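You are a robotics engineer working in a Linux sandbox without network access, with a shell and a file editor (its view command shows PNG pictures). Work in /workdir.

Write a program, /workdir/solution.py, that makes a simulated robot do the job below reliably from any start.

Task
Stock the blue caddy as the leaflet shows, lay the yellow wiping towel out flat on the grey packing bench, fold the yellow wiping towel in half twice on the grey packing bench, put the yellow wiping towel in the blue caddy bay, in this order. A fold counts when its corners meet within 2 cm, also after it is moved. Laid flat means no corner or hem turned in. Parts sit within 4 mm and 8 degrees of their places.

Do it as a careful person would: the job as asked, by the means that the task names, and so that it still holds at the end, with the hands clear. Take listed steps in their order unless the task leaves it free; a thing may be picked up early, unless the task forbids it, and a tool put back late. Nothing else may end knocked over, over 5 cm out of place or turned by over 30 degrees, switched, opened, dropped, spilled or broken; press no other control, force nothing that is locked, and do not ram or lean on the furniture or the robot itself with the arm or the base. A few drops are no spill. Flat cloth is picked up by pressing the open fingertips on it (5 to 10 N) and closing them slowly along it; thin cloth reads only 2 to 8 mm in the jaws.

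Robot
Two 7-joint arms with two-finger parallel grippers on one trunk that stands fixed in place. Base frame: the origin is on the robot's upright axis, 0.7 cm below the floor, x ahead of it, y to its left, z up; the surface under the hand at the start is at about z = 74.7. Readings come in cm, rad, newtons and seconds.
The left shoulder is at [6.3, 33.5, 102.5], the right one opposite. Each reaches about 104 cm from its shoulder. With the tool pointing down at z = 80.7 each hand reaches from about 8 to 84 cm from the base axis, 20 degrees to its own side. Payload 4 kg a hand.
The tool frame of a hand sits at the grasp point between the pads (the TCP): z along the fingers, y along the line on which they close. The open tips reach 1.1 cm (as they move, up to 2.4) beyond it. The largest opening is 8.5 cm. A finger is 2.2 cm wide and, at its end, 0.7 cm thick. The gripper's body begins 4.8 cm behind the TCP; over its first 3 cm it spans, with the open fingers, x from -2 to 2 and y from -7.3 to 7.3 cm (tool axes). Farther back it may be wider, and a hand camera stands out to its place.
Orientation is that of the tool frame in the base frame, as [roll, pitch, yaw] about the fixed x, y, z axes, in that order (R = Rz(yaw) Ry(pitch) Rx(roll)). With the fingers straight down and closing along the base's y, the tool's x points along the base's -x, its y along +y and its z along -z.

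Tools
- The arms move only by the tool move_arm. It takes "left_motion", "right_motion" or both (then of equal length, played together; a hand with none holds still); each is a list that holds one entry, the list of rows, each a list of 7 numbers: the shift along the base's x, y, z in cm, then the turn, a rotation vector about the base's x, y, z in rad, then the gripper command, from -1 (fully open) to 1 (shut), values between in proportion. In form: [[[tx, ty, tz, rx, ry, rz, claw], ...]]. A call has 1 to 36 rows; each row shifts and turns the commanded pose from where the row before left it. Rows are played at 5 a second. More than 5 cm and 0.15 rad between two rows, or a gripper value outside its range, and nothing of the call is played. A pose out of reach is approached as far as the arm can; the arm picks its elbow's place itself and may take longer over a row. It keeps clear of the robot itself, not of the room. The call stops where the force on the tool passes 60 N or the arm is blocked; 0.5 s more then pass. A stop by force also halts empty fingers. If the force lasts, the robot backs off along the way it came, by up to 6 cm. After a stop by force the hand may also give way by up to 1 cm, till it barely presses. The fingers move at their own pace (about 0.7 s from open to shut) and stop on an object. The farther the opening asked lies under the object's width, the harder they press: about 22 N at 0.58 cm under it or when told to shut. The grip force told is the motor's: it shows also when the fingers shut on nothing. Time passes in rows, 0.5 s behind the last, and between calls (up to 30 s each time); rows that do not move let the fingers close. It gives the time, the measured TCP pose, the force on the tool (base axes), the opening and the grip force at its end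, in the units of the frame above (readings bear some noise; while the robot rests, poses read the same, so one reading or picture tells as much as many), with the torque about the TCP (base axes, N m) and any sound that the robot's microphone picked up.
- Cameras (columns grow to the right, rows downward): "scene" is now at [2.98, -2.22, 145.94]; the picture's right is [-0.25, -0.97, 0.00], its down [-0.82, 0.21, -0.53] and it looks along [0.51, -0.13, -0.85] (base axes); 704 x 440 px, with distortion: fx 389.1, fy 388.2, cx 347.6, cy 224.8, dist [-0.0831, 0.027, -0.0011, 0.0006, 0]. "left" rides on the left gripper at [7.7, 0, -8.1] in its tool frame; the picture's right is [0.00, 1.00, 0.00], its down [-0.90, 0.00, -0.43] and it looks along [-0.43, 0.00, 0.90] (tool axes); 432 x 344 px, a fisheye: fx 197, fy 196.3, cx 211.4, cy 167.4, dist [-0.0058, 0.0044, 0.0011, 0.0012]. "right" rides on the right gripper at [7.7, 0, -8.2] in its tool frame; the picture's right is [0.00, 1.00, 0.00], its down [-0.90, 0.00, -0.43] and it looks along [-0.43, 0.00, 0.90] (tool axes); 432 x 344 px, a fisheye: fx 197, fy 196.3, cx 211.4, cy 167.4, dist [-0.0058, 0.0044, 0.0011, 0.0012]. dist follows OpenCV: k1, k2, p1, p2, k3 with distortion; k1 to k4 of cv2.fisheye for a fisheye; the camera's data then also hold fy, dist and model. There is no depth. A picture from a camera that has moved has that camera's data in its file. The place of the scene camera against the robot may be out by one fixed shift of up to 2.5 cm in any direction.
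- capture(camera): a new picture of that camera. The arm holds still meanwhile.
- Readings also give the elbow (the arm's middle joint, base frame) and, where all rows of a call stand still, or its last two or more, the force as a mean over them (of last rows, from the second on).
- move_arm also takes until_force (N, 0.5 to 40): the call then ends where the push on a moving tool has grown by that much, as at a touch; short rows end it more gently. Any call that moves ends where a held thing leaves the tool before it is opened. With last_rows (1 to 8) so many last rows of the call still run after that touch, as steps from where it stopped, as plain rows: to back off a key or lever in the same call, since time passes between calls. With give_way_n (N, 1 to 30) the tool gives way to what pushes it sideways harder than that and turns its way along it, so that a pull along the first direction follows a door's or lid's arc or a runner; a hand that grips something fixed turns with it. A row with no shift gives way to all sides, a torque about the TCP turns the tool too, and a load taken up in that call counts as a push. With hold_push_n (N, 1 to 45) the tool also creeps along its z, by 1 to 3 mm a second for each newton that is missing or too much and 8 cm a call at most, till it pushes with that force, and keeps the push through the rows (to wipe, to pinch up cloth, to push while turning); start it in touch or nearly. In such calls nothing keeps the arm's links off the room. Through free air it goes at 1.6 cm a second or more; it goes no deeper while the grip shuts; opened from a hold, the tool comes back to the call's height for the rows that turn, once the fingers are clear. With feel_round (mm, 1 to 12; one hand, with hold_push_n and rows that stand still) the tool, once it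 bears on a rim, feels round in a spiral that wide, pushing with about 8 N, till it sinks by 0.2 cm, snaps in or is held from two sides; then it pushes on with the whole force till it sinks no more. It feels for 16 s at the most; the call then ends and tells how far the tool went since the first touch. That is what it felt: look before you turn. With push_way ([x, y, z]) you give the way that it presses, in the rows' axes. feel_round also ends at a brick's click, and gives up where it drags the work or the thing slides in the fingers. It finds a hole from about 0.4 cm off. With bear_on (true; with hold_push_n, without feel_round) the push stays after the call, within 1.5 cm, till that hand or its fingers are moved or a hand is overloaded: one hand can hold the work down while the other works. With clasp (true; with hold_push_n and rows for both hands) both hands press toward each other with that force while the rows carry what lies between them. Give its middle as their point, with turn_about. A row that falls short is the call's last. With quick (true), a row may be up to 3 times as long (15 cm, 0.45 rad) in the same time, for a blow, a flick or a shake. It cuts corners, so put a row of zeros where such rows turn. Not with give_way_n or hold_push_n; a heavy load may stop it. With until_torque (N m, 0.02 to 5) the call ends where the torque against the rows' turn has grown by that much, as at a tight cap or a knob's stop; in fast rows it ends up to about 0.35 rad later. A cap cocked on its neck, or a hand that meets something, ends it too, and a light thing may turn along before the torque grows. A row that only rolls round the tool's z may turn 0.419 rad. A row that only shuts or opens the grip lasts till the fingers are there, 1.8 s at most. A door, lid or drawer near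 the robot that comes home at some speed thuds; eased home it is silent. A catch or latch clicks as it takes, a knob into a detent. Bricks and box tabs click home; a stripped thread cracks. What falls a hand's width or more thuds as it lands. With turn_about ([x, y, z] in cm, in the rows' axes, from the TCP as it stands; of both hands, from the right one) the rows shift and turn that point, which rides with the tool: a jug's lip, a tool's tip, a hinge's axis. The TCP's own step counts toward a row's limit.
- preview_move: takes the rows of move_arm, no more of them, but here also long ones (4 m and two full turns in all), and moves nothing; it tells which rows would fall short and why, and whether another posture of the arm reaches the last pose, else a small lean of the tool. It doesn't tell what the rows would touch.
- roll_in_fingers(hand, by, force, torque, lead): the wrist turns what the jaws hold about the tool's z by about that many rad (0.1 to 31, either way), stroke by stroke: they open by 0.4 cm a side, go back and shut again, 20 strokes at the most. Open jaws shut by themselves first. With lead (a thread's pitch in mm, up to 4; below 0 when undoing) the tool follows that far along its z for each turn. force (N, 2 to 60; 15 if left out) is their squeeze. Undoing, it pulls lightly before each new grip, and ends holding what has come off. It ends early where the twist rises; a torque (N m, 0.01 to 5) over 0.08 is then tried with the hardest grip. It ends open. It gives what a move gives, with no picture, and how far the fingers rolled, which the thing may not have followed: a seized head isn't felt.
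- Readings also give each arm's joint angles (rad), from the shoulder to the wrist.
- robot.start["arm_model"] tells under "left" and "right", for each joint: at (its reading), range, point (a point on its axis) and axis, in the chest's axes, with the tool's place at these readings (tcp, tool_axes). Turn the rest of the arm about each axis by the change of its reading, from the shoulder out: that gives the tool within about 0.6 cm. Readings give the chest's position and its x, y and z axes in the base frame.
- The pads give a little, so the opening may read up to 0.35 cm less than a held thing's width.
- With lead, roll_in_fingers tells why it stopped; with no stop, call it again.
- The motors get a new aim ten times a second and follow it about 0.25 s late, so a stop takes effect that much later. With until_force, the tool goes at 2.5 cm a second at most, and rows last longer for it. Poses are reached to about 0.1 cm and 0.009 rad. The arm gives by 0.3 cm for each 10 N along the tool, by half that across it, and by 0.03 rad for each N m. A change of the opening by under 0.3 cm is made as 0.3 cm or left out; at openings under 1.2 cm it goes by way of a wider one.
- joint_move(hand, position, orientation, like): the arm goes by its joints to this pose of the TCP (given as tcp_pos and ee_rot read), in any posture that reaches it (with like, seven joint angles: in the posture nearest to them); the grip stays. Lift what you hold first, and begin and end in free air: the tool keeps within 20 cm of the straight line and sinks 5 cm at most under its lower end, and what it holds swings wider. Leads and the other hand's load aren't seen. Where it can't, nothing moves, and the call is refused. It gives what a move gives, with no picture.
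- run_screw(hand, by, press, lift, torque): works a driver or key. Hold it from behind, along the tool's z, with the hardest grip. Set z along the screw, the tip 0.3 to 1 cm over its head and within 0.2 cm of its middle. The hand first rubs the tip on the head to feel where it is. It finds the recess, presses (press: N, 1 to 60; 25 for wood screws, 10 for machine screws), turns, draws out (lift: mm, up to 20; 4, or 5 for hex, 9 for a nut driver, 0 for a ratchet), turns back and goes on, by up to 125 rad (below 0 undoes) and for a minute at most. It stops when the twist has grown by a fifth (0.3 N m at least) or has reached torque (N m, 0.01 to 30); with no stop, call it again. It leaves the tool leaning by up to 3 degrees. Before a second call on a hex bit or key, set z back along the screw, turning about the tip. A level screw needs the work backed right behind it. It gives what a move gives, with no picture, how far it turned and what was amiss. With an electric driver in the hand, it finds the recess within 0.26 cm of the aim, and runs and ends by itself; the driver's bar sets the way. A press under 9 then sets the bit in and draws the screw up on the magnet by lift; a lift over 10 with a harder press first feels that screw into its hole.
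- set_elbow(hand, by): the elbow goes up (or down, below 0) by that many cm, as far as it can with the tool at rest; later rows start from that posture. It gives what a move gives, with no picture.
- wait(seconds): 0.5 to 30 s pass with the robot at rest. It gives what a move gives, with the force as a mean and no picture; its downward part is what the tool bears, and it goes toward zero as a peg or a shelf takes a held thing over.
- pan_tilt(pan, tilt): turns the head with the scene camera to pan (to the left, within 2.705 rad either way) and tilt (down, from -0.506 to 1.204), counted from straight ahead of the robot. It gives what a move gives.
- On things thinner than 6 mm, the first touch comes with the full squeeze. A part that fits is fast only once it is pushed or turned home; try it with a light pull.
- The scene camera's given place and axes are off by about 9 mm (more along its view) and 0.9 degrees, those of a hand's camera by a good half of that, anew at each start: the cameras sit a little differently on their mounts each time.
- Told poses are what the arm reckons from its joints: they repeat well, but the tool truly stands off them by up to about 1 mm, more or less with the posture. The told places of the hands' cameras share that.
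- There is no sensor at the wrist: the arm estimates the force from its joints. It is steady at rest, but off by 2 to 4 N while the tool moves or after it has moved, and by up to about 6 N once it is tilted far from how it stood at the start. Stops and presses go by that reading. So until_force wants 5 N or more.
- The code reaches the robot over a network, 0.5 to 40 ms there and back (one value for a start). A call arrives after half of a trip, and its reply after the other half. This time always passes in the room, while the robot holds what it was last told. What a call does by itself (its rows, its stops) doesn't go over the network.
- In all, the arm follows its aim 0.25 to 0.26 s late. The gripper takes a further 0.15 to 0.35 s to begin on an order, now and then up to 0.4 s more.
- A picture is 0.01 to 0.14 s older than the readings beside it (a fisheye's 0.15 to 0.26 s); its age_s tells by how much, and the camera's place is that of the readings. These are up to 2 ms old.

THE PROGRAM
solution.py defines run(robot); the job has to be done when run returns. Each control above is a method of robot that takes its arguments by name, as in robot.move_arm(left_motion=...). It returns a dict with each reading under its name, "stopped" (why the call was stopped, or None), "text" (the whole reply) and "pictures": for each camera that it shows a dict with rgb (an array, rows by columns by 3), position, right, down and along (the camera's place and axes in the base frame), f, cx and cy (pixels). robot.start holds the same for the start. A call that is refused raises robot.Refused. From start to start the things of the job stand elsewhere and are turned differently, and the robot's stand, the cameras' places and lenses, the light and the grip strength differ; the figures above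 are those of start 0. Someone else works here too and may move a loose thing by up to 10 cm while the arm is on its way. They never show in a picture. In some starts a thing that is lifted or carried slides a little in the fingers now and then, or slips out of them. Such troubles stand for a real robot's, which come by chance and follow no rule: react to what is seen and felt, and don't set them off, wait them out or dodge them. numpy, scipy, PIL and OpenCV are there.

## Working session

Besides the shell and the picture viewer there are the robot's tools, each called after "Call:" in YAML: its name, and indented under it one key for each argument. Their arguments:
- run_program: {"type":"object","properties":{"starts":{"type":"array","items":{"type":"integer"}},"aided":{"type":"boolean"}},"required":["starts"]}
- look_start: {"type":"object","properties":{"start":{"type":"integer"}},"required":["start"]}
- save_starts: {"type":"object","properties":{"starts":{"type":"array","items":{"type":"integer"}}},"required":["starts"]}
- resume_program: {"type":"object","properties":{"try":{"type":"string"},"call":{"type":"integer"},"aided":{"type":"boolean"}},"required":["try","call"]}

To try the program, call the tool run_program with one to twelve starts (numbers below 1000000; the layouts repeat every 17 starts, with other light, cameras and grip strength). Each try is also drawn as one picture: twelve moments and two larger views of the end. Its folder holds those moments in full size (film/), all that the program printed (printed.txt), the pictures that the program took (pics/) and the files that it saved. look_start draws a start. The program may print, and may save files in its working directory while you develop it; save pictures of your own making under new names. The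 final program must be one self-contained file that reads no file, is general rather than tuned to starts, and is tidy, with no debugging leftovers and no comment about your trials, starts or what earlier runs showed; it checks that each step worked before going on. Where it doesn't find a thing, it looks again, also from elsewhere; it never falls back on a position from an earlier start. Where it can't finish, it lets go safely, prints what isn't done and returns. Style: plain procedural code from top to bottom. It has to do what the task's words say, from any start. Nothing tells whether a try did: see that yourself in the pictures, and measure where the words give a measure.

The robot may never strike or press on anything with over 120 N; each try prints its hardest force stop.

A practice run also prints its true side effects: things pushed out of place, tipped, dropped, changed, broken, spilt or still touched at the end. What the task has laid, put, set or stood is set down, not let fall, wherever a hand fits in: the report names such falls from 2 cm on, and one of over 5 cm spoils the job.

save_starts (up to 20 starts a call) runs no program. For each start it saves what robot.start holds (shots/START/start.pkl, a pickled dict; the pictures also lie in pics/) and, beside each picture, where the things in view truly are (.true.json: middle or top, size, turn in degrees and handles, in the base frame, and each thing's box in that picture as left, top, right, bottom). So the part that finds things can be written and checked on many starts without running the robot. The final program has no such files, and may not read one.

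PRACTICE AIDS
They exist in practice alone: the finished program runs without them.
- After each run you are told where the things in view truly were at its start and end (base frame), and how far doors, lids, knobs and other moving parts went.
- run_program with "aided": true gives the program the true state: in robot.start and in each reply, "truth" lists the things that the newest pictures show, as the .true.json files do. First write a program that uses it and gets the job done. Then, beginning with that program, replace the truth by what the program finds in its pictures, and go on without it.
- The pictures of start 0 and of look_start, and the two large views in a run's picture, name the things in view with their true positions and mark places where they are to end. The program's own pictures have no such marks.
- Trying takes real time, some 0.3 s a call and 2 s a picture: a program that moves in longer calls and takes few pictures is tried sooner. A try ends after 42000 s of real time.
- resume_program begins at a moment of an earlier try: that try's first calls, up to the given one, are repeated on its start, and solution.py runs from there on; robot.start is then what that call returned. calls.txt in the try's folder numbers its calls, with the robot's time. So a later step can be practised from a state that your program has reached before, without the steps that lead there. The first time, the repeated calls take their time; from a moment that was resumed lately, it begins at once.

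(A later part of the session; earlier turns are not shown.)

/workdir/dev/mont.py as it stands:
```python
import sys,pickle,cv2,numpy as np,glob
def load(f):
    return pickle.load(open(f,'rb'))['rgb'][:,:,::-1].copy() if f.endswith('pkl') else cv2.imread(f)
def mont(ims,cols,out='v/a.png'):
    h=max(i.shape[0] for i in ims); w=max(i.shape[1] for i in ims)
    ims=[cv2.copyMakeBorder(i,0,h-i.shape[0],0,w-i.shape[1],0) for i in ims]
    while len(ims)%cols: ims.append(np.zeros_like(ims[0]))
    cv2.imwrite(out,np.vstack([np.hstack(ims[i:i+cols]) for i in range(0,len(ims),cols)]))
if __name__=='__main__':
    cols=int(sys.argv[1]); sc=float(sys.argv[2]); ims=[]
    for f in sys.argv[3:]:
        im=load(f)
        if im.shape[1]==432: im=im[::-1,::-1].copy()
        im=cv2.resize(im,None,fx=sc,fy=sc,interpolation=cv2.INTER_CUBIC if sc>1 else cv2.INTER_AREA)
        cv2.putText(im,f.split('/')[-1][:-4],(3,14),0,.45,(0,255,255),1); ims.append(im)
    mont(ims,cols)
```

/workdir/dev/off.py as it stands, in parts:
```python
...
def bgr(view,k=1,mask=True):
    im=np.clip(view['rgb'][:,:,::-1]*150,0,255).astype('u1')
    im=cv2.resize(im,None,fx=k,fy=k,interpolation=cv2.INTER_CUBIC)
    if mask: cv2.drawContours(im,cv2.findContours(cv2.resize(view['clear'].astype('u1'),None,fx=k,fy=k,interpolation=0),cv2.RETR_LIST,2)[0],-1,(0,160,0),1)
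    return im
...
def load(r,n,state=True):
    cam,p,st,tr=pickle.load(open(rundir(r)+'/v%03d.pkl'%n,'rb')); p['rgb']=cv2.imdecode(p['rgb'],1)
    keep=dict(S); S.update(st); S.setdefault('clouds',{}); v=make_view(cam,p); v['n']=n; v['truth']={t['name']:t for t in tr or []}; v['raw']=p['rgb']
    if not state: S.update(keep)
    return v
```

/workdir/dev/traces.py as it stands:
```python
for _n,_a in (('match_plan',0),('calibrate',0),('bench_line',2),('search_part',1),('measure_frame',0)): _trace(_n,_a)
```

Call:
run_program:
  starts: [0,5,10,14,15,16]
  aided: true

```text
start 0: the program crashed; ended at 9 s after 3 calls; force stops 0; side effects: none; picture: runs/009_start0/film.png
truly, at the start (base frame, cm): soda wash bottle middle [64.7, 42.7, 81.0], turned -95.0 degrees; top-up water bottle middle [63.9, 35.1, 82.0], turned -95.0 degrees; terminal grease tub middle [56.7, 43.4, 77.9], turned -95.0 degrees; bulb hydrometer middle [34.7, 41.7, 81.9], turned 45.0 degrees; spare fuse tube middle [71.1, 35.2, 78.1], turned 46.0 degrees; plus post adapter middle [72.3, 40.0, 77.1], turned 159.0 degrees; minus post adapter middle [34.4, 47.9, 77.1], turned 95.0 degrees; terminal brush middle [77.8, 42.0, 79.0], turned -149.0 degrees; yellow wiping towel middle [48.9, -7.4, 76.6], its own corners [[46.9, -11.0, 75.0], [39.0, -5.2, 75.0], [46.3, 1.5, 77.0], [56.8, -20.0, 75.0]], 30% lying open; grey packing bench top [66.8, -20.2, 74.7], turned -95.0 degrees; blue caddy bay top [45.4, 19.1, 75.2], turned -95.0 degrees; supplies stand middle [52.4, 40.0, 75.7], turned -95.0 degrees; blue call-out caddy middle [50.9, 18.6, 76.5], turned -95.0 degrees; blue work t-shirt middle [46.6, -39.7, 78.8], its own corners (two of the hem, then the upper outer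 ends) [[52.2, -26.7, 74.9], [48.4, -39.9, 74.8], [39.7, -30.5, 75.0], [55.0, -33.5, 74.8]], the middle of its top edge [44.4, -53.5, 75.6], 13% lying open
truly, at the end (base frame, cm): soda wash bottle middle [64.7, 42.7, 81.0], turned -95.0 degrees; top-up water bottle middle [63.9, 35.1, 82.0], turned -95.0 degrees; terminal grease tub middle [56.7, 43.4, 77.9], turned -95.0 degrees; bulb hydrometer middle [34.7, 41.7, 81.9], turned 45.0 degrees; spare fuse tube middle [71.1, 35.2, 78.1], turned 46.0 degrees; plus post adapter middle [72.3, 40.0, 77.1], turned 159.0 degrees; minus post adapter middle [34.4, 47.9, 77.1], turned 95.0 degrees; terminal brush middle [77.8, 42.0, 79.0], turned -149.0 degrees; yellow wiping towel middle [48.9, -7.4, 76.6], its own corners [[46.9, -11.0, 75.0], [39.0, -5.2, 75.0], [46.3, 1.5, 77.0], [56.8, -20.0, 75.0]], 30% lying open; grey packing bench top [66.8, -20.2, 74.7], turned -95.0 degrees; blue caddy bay top [45.4, 19.1, 75.2], turned -95.0 degrees; blue call-out caddy middle [50.9, 18.6, 76.5], turned -95.0 degrees; supplies stand middle [52.4, 40.0, 75.7], turned -95.0 degrees; blue work t-shirt middle [46.6, -39.7, 78.8], its own corners (two of the hem, then the upper outer ends) [[52.2, -26.7, 74.9], [48.4, -39.9, 74.8], [39.7, -30.5, 75.0], [55.0, -33.5, 74.8]], the middle of its top edge [44.4, -53.5, 75.6], 13% lying open
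Traceback (most recent call last):
  File "solution.py", line 1003, in run
    try: _run(_Robot(robot))
         ~~~~^^^^^^^^^^^^^^^
  File "solution.py", line 932, in dev_run
    begin(robot); find_caddy(); park("right"); measure_frame(); rise("left",24)
                                               ~~~~~~~~~~~~~^^
  File "solution.py", line 995, in f
    try: r=g(*a,**k)
           ~^^^^^^^^
  File "solution.py", line 721, in measure_frame
    glide({"left": [(vec(0, 0, 26), pose("left")[1])]})
    ~~~~~^^^^^^^^^^^^^^^^^^^^^^^^^^^^^^^^^^^^^^^^^^^^^^
  File "solution.py", line 319, in glide
    raise Trouble(f"the {hand} hand fell short")
<run_path>.Trouble: the left hand fell short

start 5: the program crashed; ended at 6 s after 2 calls; force stops 0; side effects: none; picture: runs/009_start5/film.png
truly, at the start (base frame, cm): soda wash bottle middle [75.1, 48.1, 80.1], turned -31.0 degrees; top-up water bottle middle [63.2, 50.7, 81.6], turned -77.0 degrees; terminal grease tub middle [53.7, 56.3, 77.5], turned -77.0 degrees; bulb hydrometer middle [70.4, 63.5, 81.5], turned 100.0 degrees; spare fuse tube middle [34.7, 43.6, 77.7], turned -173.0 degrees; plus post adapter middle [47.6, 47.1, 77.2], turned -77.0 degrees; minus post adapter middle [38.1, 52.7, 77.2], turned -77.0 degrees; terminal brush middle [32.7, 51.7, 78.6], turned -46.0 degrees; yellow wiping towel middle [62.3, 5.6, 76.3], its own corners [[61.5, 1.5, 74.6], [52.2, 4.5, 74.6], [57.0, 13.2, 76.6], [73.8, -3.9, 74.6]], 30% lying open; grey packing bench top [83.3, -1.0, 74.3], turned -77.0 degrees; blue caddy bay top [50.6, 29.6, 74.8], turned -77.0 degrees; supplies stand middle [50.6, 51.7, 75.3], turned -77.0 degrees; blue call-out caddy middle [56.0, 30.8, 76.1], turned -77.0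 degrees
truly, at the end (base frame, cm): soda wash bottle middle [75.1, 48.1, 80.1], turned -31.0 degrees; top-up water bottle middle [63.2, 50.7, 81.6], turned -77.0 degrees; terminal grease tub middle [53.7, 56.3, 77.5], turned -77.0 degrees; bulb hydrometer middle [70.4, 63.5, 81.5], turned 100.0 degrees; spare fuse tube middle [34.7, 43.6, 77.7], turned -173.0 degrees; plus post adapter middle [47.6, 47.1, 77.2], turned -77.0 degrees; minus post adapter middle [38.1, 52.7, 77.2], turned -77.0 degrees; terminal brush middle [32.7, 51.7, 78.6], turned -46.0 degrees; yellow wiping towel middle [62.3, 5.6, 76.3], its own corners [[61.5, 1.5, 74.6], [52.2, 4.5, 74.6], [57.0, 13.2, 76.6], [73.8, -3.9, 74.6]], 30% lying open; grey packing bench top [83.3, -1.0, 74.3], turned -77.0 degrees; blue caddy bay top [50.6, 29.6, 74.8], turned -77.0 degrees; supplies stand middle [50.6, 51.7, 75.3], turned -77.0 degrees; blue call-out caddy middle [56.0, 30.8, 76.1], turned -77.0 degrees
Traceback (most recent call last):
  File "solution.py", line 1003, in run
    try: _run(_Robot(robot))
         ~~~~^^^^^^^^^^^^^^^
  File "solution.py", line 932, in dev_run
    begin(robot); find_caddy(); park("right"); measure_frame(); rise("left",24)
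                                ~~~~^^^^^^^^^
  File "solution.py", line 703, in park
    travel(hand, [(to_bench([42, -50, S["origin"][2] + 36]), S["axes"].T @ tool_down(180))])
    ~~~~~~^^^^^^^^^^^^^^^^^^^^^^^^^^^^^^^^^^^^^^^^^^^^^^^^^^^^^^^^^^^^^^^^^^^^^^^^^^^^^^^^^^
  File "solution.py", line 361, in travel
    glide({hand: [goal]}, rest=1)
    ~~~~~^^^^^^^^^^^^^^^^^^^^^^^^
  File "solution.py", line 319, in glide
    raise Trouble(f"the {hand} hand fell short")
<run_path>.Trouble: the right hand fell short

start 10: the program crashed; ended at 4 s after 2 calls; force stops 0; side effects: none; picture: runs/009_start10/film.png
truly, at the start (base frame, cm): soda wash bottle middle [44.5, 72.1, 80.5], turned 62.0 degrees; top-up water bottle middle [55.6, 86.9, 81.0], turned 60.0 degrees; terminal grease tub middle [33.6, 74.6, 77.5], turned -59.0 degrees; bulb hydrometer middle [37.5, 68.1, 82.0], turned -59.0 degrees; spare fuse tube middle [26.7, 70.4, 78.1], turned -59.0 degrees; plus post adapter middle [58.2, 72.2, 76.7], turned 17.0 degrees; minus post adapter middle [18.0, 70.3, 76.7], turned 21.0 degrees; terminal brush middle [18.3, 56.6, 78.6], turned -132.0 degrees; yellow wiping towel middle [57.7, 29.2, 76.2], its own corners [[58.3, 25.1, 74.6], [48.5, 25.0, 74.6], [50.3, 34.7, 76.5], [71.6, 23.8, 74.6]], 30% lying open; grey packing bench top [79.8, 29.6, 74.3], turned -59.0 degrees; blue caddy bay top [39.1, 48.3, 74.8], turned -59.0 degrees; blue call-out caddy middle [43.8, 51.1, 76.1], turned -59.0 degrees; supplies stand middle [32.1, 69.2, 75.2], turned -59.0 degrees
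truly, at the end (base frame, cm): soda wash bottle middle [44.5, 72.1, 80.5], turned 62.0 degrees; top-up water bottle middle [55.6, 86.9, 81.0], turned 60.0 degrees; terminal grease tub middle [33.6, 74.6, 77.5], turned -59.0 degrees; bulb hydrometer middle [37.5, 68.1, 82.0], turned -59.0 degrees; spare fuse tube middle [26.7, 70.4, 78.1], turned -59.0 degrees; plus post adapter middle [58.2, 72.2, 76.7], turned 17.0 degrees; minus post adapter middle [18.0, 70.3, 76.7], turned 21.0 degrees; terminal brush middle [18.3, 56.6, 78.6], turned -132.0 degrees; yellow wiping towel middle [57.7, 29.2, 76.2], its own corners [[58.3, 25.1, 74.6], [48.5, 25.0, 74.6], [50.3, 34.7, 76.5], [71.6, 23.8, 74.6]], 30% lying open; grey packing bench top [79.8, 29.6, 74.3], turned -59.0 degrees; blue caddy bay top [39.1, 48.3, 74.8], turned -59.0 degrees; blue call-out caddy middle [43.8, 51.1, 76.1], turned -59.0 degrees; blue work t-shirt middle [75.2, 1.8, 78.4], its own corners (two of the hem, then the upper outer ends) [[71.9, 15.7, 74.5], [76.8, 2.7, 74.4], [64.2, 5.2, 74.6], [78.3, 11.8, 74.4]], the middle of its top edge [81.7, -10.5, 75.2], 13% lying open; supplies stand middle [32.1, 69.2, 75.2], turned -59.0 degrees
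Traceback (most recent call last):
  File "solution.py", line 1003, in run
    try: _run(_Robot(robot))
         ~~~~^^^^^^^^^^^^^^^
  File "solution.py", line 932, in dev_run
    begin(robot); find_caddy(); park("right"); measure_frame(); rise("left",24)
                                ~~~~^^^^^^^^^
  File "solution.py", line 703, in park
    travel(hand, [(to_bench([42, -50, S["origin"][2] + 36]), S["axes"].T @ tool_down(180))])
    ~~~~~~^^^^^^^^^^^^^^^^^^^^^^^^^^^^^^^^^^^^^^^^^^^^^^^^^^^^^^^^^^^^^^^^^^^^^^^^^^^^^^^^^^
  File "solution.py", line 361, in travel
    glide({hand: [goal]}, rest=1)
    ~~~~~^^^^^^^^^^^^^^^^^^^^^^^^
  File "solution.py", line 319, in glide
    raise Trouble(f"the {hand} hand fell short")
<run_path>.Trouble: the right hand fell short

start 14: the program crashed; ended at 6 s after 2 calls; force stops 0; side effects: none; picture: runs/009_start14/film.png
truly, at the start (base frame, cm): soda wash bottle middle [59.4, 48.3, 79.3], turned 140.0 degrees; top-up water bottle middle [67.5, 47.2, 80.3], turned 36.0 degrees; terminal grease tub middle [42.8, 51.0, 76.8], turned -82.0 degrees; bulb hydrometer middle [43.9, 43.5, 81.3], turned -82.0 degrees; spare fuse tube middle [34.9, 49.9, 77.4], turned -82.0 degrees; plus post adapter middle [22.3, 47.8, 76.0], turned -115.0 degrees; minus post adapter middle [35.8, 55.2, 76.0], turned -167.0 degrees; terminal brush middle [21.5, 37.9, 77.9], turned 39.0 degrees; yellow wiping towel middle [47.0, -0.2, 75.5], its own corners [[45.9, -4.2, 73.9], [36.8, -0.4, 73.9], [42.4, 7.8, 75.8], [57.6, -10.7, 73.9]], 30% lying open; grey packing bench top [67.4, -8.6, 73.6], turned -82.0 degrees; blue caddy bay top [37.5, 24.7, 74.1], turned -82.0 degrees; supplies stand middle [39.4, 46.7, 74.5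], turned -82.0 degrees; blue call-out caddy middle [42.9, 25.5, 75.4], turned -82.0 degrees; call-out leaflet middle [90.5, 41.3, 86.8], turned -82.0 degrees
truly, at the end (base frame, cm): soda wash bottle middle [59.4, 48.3, 79.3], turned 140.0 degrees; top-up water bottle middle [67.5, 47.2, 80.3], turned 36.0 degrees; terminal grease tub middle [42.8, 51.0, 76.8], turned -82.0 degrees; bulb hydrometer middle [43.9, 43.5, 81.3], turned -82.0 degrees; spare fuse tube middle [34.9, 49.9, 77.4], turned -82.0 degrees; plus post adapter middle [22.3, 47.8, 76.0], turned -115.0 degrees; minus post adapter middle [35.8, 55.2, 76.0], turned -167.0 degrees; terminal brush middle [21.5, 37.9, 77.9], turned 39.0 degrees; yellow wiping towel middle [47.0, -0.2, 75.5], its own corners [[45.9, -4.2, 73.9], [36.8, -0.4, 73.9], [42.4, 7.8, 75.8], [57.6, -10.7, 73.9]], 30% lying open; grey packing bench top [67.4, -8.6, 73.6], turned -82.0 degrees; blue caddy bay top [37.5, 24.7, 74.1], turned -82.0 degrees; supplies stand middle [39.4, 46.7, 74.5], turned -82.0 degrees; blue call-out caddy middle [42.9, 25.5, 75.4], turned -82.0 degrees; blue work t-shirt middle [52.2, -32.2, 77.7], its own corners (two of the hem, then the upper outer ends) [[54.6, -18.2, 73.7], [54.0, -32.0, 73.7], [43.4, -24.8, 73.8], [59.0, -24.3, 73.7]], the middle of its top edge [53.3, -46.1, 74.5], 13% lying open; call-out leaflet middle [90.5, 41.3, 86.8], turned -82.0 degrees
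Traceback (most recent call last):
  File "solution.py", line 1003, in run
    try: _run(_Robot(robot))
         ~~~~^^^^^^^^^^^^^^^
  File "solution.py", line 932, in dev_run
    begin(robot); find_caddy(); park("right"); measure_frame(); rise("left",24)
                                ~~~~^^^^^^^^^
  File "solution.py", line 703, in park
    travel(hand, [(to_bench([42, -50, S["origin"][2] + 36]), S["axes"].T @ tool_down(180))])
    ~~~~~~^^^^^^^^^^^^^^^^^^^^^^^^^^^^^^^^^^^^^^^^^^^^^^^^^^^^^^^^^^^^^^^^^^^^^^^^^^^^^^^^^^
  File "solution.py", line 361, in travel
    glide({hand: [goal]}, rest=1)
    ~~~~~^^^^^^^^^^^^^^^^^^^^^^^^
  File "solution.py", line 319, in glide
    raise Trouble(f"the {hand} hand fell short")
<run_path>.Trouble: the right hand fell short

start 15: the program crashed; ended at 6 s after 2 calls; force stops 0; side effects: none; picture: runs/009_start15/film.png
truly, at the start (base frame, cm): soda wash bottle middle [89.5, 31.2, 80.1], turned -5.0 degrees; top-up water bottle middle [71.9, 26.2, 81.6], turned -98.0 degrees; terminal grease tub middle [65.0, 34.8, 77.5], turned -98.0 degrees; bulb hydrometer middle [64.0, 27.2, 82.0], turned -98.0 degrees; spare fuse tube middle [46.5, 42.1, 77.7], turned 99.0 degrees; plus post adapter middle [84.5, 33.8, 76.7], turned 145.0 degrees; minus post adapter middle [42.5, 34.7, 76.7], turned 12.0 degrees; terminal brush middle [42.0, 27.8, 78.6], turned -98.0 degrees; yellow wiping towel middle [55.2, -15.7, 76.2], its own corners [[53.0, -19.2, 74.6], [45.3, -13.1, 74.6], [52.9, -6.7, 76.6], [62.5, -28.6, 74.6]], 30% lying open; grey packing bench top [72.5, -29.3, 74.3], turned -98.0 degrees; blue caddy bay top [52.7, 10.9, 74.8], turned -98.0 degrees; supplies stand middle [60.5, 31.5, 75.3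], turned -98.0 degrees; blue call-out caddy middle [58.2, 10.2, 76.1], turned -98.0 degrees; blue work t-shirt middle [51.5, -47.9, 78.4], its own corners (two of the hem, then the upper outer ends) [[57.6, -35.1, 74.5], [53.2, -48.2, 74.4], [45.0, -38.4, 74.6], [60.2, -42.1, 74.4]], the middle of its top edge [48.8, -61.6, 75.2], 13% lying open
truly, at the end (base frame, cm): soda wash bottle middle [89.5, 31.2, 80.1], turned -5.0 degrees; top-up water bottle middle [71.9, 26.2, 81.6], turned -98.0 degrees; terminal grease tub middle [65.0, 34.8, 77.5], turned -98.0 degrees; bulb hydrometer middle [64.0, 27.2, 82.0], turned -98.0 degrees; spare fuse tube middle [46.5, 42.1, 77.7], turned 99.0 degrees; plus post adapter middle [84.5, 33.8, 76.7], turned 145.0 degrees; minus post adapter middle [42.5, 34.7, 76.7], turned 12.0 degrees; terminal brush middle [42.0, 27.8, 78.6], turned -98.0 degrees; yellow wiping towel middle [55.2, -15.7, 76.2], its own corners [[53.0, -19.2, 74.6], [45.3, -13.1, 74.6], [52.9, -6.7, 76.6], [62.5, -28.6, 74.6]], 30% lying open; grey packing bench top [72.5, -29.3, 74.3], turned -98.0 degrees; blue caddy bay top [52.7, 10.9, 74.8], turned -98.0 degrees; supplies stand middle [60.5, 31.5, 75.3], turned -98.0 degrees; blue call-out caddy middle [58.2, 10.2, 76.1], turned -98.0 degrees; blue work t-shirt middle [51.5, -47.9, 78.4], its own corners (two of the hem, then the upper outer ends) [[57.6, -35.1, 74.5], [53.2, -48.2, 74.4], [45.0, -38.4, 74.6], [60.2, -42.1, 74.4]], the middle of its top edge [48.8, -61.6, 75.2], 13% lying open
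Traceback (most recent call last):
  File "solution.py", line 1003, in run
    try: _run(_Robot(robot))
         ~~~~^^^^^^^^^^^^^^^
  File "solution.py", line 932, in dev_run
    begin(robot); find_caddy(); park("right"); measure_frame(); rise("left",24)
                                ~~~~^^^^^^^^^
  File "solution.py", line 703, in park
    travel(hand, [(to_bench([42, -50, S["origin"][2] + 36]), S["axes"].T @ tool_down(180))])
    ~~~~~~^^^^^^^^^^^^^^^^^^^^^^^^^^^^^^^^^^^^^^^^^^^^^^^^^^^^^^^^^^^^^^^^^^^^^^^^^^^^^^^^^^
  File "solution.py", line 361, in travel
    glide({hand: [goal]}, rest=1)
    ~~~~~^^^^^^^^^^^^^^^^^^^^^^^^
  File "solution.py", line 319, in glide
    raise Trouble(f"the {hand} hand fell short")
<run_path>.Trouble: the right hand fell short

start 16: the program ran to its end; ended at 75 s after 46 calls; force stops 0; side effects: none; picture: runs/009_start16/film.png
truly, at the start (base frame, cm): soda wash bottle middle [81.4, 35.7, 79.7], turned -110.0 degrees; top-up water bottle middle [61.7, 39.7, 81.2], turned -89.0 degrees; terminal grease tub middle [53.6, 47.2, 77.2], turned -89.0 degrees; bulb hydrometer middle [53.7, 39.6, 81.7], turned -89.0 degrees; spare fuse tube middle [31.7, 38.8, 77.3], turned 103.0 degrees; plus post adapter middle [45.7, 39.5, 76.9], turned -89.0 degrees; minus post adapter middle [35.4, 51.6, 76.4], turned 9.0 degrees; terminal brush middle [62.2, 46.8, 78.8], turned 139.0 degrees; yellow wiping towel middle [51.3, -4.2, 75.9], its own corners [[49.7, -8.0, 74.3], [41.2, -3.1, 74.3], [47.7, 4.4, 76.2], [60.5, -15.9, 74.3]], 30% lying open; grey packing bench top [70.4, -15.1, 74.0], turned -89.0 degrees; blue caddy bay top [45.0, 21.8, 74.5], turned -89.0 degrees; supplies stand middle [49.7, 43.3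, 74.9], turned -89.0 degrees; blue call-out caddy middle [50.5, 21.8, 75.8], turned -89.0 degrees; blue work t-shirt middle [52.3, -36.6, 78.1], its own corners (two of the hem, then the upper outer ends) [[56.5, -23.0, 74.1], [54.2, -36.6, 74.1], [44.6, -28.1, 74.2], [60.1, -29.6, 74.1]], the middle of its top edge [51.7, -50.6, 74.9], 13% lying open
truly, at the end (base frame, cm): soda wash bottle middle [81.4, 35.7, 79.7], turned -110.0 degrees; top-up water bottle middle [61.7, 39.7, 81.2], turned -89.0 degrees; terminal grease tub middle [53.6, 47.2, 77.2], turned -89.0 degrees; bulb hydrometer middle [53.7, 39.6, 81.7], turned -89.0 degrees; spare fuse tube middle [31.7, 38.8, 77.3], turned 103.0 degrees; plus post adapter middle [45.7, 39.5, 76.9], turned -89.0 degrees; minus post adapter middle [35.4, 51.6, 76.4], turned 9.0 degrees; terminal brush middle [62.2, 46.8, 78.8], turned 139.0 degrees; yellow wiping towel middle [51.3, -4.2, 75.9], its own corners [[49.7, -8.0, 74.3], [41.2, -3.1, 74.3], [47.7, 4.4, 76.2], [60.5, -15.9, 74.3]], 30% lying open; grey packing bench top [70.4, -15.1, 74.0], turned -89.0 degrees; blue caddy bay top [45.0, 21.8, 74.5], turned -89.0 degrees; supplies stand middle [49.7, 43.3, 74.9], turned -89.0 degrees; blue call-out caddy middle [50.5, 21.8, 75.8], turned -89.0 degrees; blue work t-shirt middle [52.3, -36.6, 78.1], its own corners (two of the hem, then the upper outer ends) [[56.5, -23.0, 74.1], [54.2, -36.6, 74.1], [44.6, -28.1, 74.2], [60.1, -29.6, 74.1]], the middle of its top edge [51.7, -50.6, 74.9], 13% lying open
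```

```bash
cd /workdir && sed -i "s/except Exception: log(_tb.format_exc().replace('\\\\n','\\\\\\\\n')); raise/except Exception as e: log('!! CRASH',_tb.format_exc()[-900:]); _bi.print('CRASH',repr(e)[:100])/" dev/harness.py; grep -n CRASH dev/harness.py | cut -c1-80; grep -h NOTE runs/009*/log.txt | cut -c1-330; cat runs/009_start16/log.txt | grep -v pic | cut -c1-130
```

```text
61:    except Exception as e: log('!! CRASH',_tb.format_exc()[-900:]); _bi.print
!! NOTE 2 right hand out of reach, approached as far as the arm can: row 17 (row 17: joint 6 at its end (1 is at the shoulder); short by 0.4 cm and 0.017 rad)
= match_plan -> ([51.8 22.1 0. ] 0.72) [0.1s]
#2 move_ t6 r [ -9.69 -72.15 36. ] R(-180,0,-0) F [ 1 2 -1] w 8.52 q3 0.79 ey -54.22 
#3 move_ t8 l [-0.01 0.17 26.05] R(-0,0,-0) F [-2 2 0] w 8.52 q3 1.05 ey -5.89 
#4 joint t17 l [ 0.01 -0.03 25.98] R(-180,0,-0) F [-3 1 0] w 8.52 q3 0.01 ey 7.37 
= match_plan -> ([-1.4 -0.2 0. ] 0.72) [0.1s]
= calibrate -> 0.88 [0.0s]
#6 move_ t18 l [ 5.99 -0.03 14.97] R(-180,15,-0) F [-2 1 -1] w 8.52 q3 0.01 ey 6.42 
= calibrate -> 0.88 [0.0s]
#8 move_ t20 l [ 7.94 -0.05 12.06] R(-180,-20,1) F [-4 1 0] w 8.52 q3 0.11 ey 5.12 
= calibrate -> 0.90 [0.0s]
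#10 move_ t23 l [ 8. -1.94 12.02] R(-230,-10,-0) F [-1 2 1] w 8.52 q3 -0.35 ey 13.04 
= calibrate -> 0.90 [0.1s]
#12 move_ t25 l [10. -0.97 11.96] R(-270,-20,0) F [-3 0 0] w 8.52 q3 -0.69 ey 22.81 
= calibrate -> 0.91 [0.1s]
#14 move_ t27 l [ 7.98 -3.13 12.05] R(90,20,-0) F [0 1 1] w 8.52 q3 -0.31 ey 3.12 
= calibrate -> 0.89 [0.1s]
#16 move_ t29 l [ 9.04 -1. 12.03] R(50,-0,-0) F [-2 1 0] w 8.52 q3 -0.64 ey 15.75 
= calibrate -> 0.86 [0.1s]
= calibrate -> 0.87 [0.1s]
= measure_frame -> True [0.8s]
#18 move_ t30 l [ 9.02 -1.01 24.06] R(50,-0,-0) F [-2 0 0] w 8.52 q3 -0.71 ey 15.68 
#19 move_ t32 l [-5.94 4.3 23.92] R(90,10,0) F [-3 2 -1] w 8.52 q3 -0.55 ey 13.75 
#21 move_ t34 l [18.03 3.67 23.96] R(-270,10,0) F [-4 0 1] w 8.52 q3 -0.43 ey 9.89 
= match_plan -> ([-0.5 20.5 -0.03] 0.49) [0.1s]
= bench_line (view9 view10) 1 -> (31.30 0.40) [0.1s]
= bench_line (view9 view10) 0 -> (-34.20 0.56) [0.0s]
= bench_line (view9 view10) 0 -> (40.90 0.65) [0.1s]
#23 joint t40 l [23.95 17.99 21.01] R(-270,-5,0) F [-1 1 0] w 8.52 q3 1.06 ey 12.51 
#25 joint t45 l [-4.02 -0. 32.01] R(-210,0,0) F [-1 2 2] w 8.52 q3 0.01 ey 9.21 
#26 joint t50 l [ 7.98 17.99 20.92] R(-270,-5,0) F [-1 1 1] w 8.52 q3 -0.01 ey 16.53 
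#28 move_ t52 l [-14. 18.32 21.1 ] R(-270,-5,-0) F [-3 1 1] w 8.52 q3 -0.02 ey 14.30 
#30 move_ t56 l [-15.88 18.98 20.94] R(-180,0,-0) F [-1 0 0] w 8.52 q3 0.11 ey 13.04 
#32 move_ t57 l [-1.96 18.79 20.95] R(-180,-0,0) F [-2 1 1] w 8.52 q3 0.13 ey 13.63 
#34 move_ t59 l [11.91 18.82 21.01] R(-180,-10,0) F [-2 1 -1] w 8.52 q3 0.11 ey 14.14 
#36 move_ t60 l [25.02 18.79 20.94] R(-180,-15,-0) F [-2 0 0] w 8.52 q3 0.11 ey 14.62 
#38 joint t65 l [24.03 4.02 13.97] R(-270,20,0) F [-1 1 2] w 8.52 q3 1.10 ey -3.97 
#40 joint t69 l [ 4.04 3.99 20.03] R(90,30,0) F [-3 2 2] w 8.52 q3 -0.00 ey 1.12 
#42 move_ t71 l [-14.13 4.31 13.95] R(-270,20,0) F [-1 1 -1] w 8.52 q3 -0.08 ey 5.16 
#44 move_ t72 l [-14.06 4.26 21.07] R(-270,20,-0) F [-1 1 0] w 8.52 q3 -0.11 ey 7.83 
#45 move_ t75 l [-5.82 9.94 29.94] R(-210,0,0) F [-2 0 0] w 8.52 q3 0.12 ey 11.14 
```

```bash
cd /workdir && for s in 0 5 14 15; do grep -v pic runs/009_start$s/log.txt | head -4 | cut -c1-150; done; grep "shows\|text" -c runs/009_start0/log.txt
cat > t.py <<'E'
exec(open('dev/off.py').read())
ims=[]
for n in range(9,21):
    v=load('009_start16',n); ims.append(bgr(v,.75,False)[::-1,::-1])
mont(ims,4)
E
python3 t.py
```

```text
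= match_plan -> ([52.5 20. -0.1] 0.75) [0.1s]
#2 joint t7 r [ -3.13 -70.77 35.99] R(-174,-0,0) F [ 2 -1 0] w 8.53 q3 0.05 ey -60.56 
#3 move_ t9 l [ 1.68 0.56 25.99] R(6,-0,-0) F [0 0 1] w 8.53 q3 0.94 ey -6.62 
!! TROUBLE in measure_frame the left hand fell short
= match_plan -> ([56. 31.9 0.21] 0.81) [0.1s]
#2 move_ t6 r [-41.45 -74.83 36.12] R(-192,-0,-0) F [1 0 1] w 8.51 q3 0.75 ey -53.77 
Traceback (most recent call last):\n File "solution.py", line 1003, in run\n try: _run(_Robot(robot))\n ~~~~^^^^^^^^^^^^^^^\n File "solution.py", line
= match_plan -> ([44.8 27.7 0.1] 0.77) [0.1s]
#2 move_ t6 r [-16.36 -76.57 36.04] R(-186,0,0) F [1 1 2] w 8.52 q3 0.71 ey -56.97 
Traceback (most recent call last):\n File "solution.py", line 1003, in run\n try: _run(_Robot(robot))\n ~~~~^^^^^^^^^^^^^^^\n File "solution.py", line
= match_plan -> ([60.9 10.2 -0.16] 0.73) [0.1s]
#2 move_ t6 r [ -3.5 -61.41 35.9 ] R(-171,-0,0) F [ 0 1 -1] w 8.51 q3 0.07 ey -54.24 
Traceback (most recent call last):\n File "solution.py", line 1003, in run\n try: _run(_Robot(robot))\n ~~~~^^^^^^^^^^^^^^^\n File "solution.py", line
0
```

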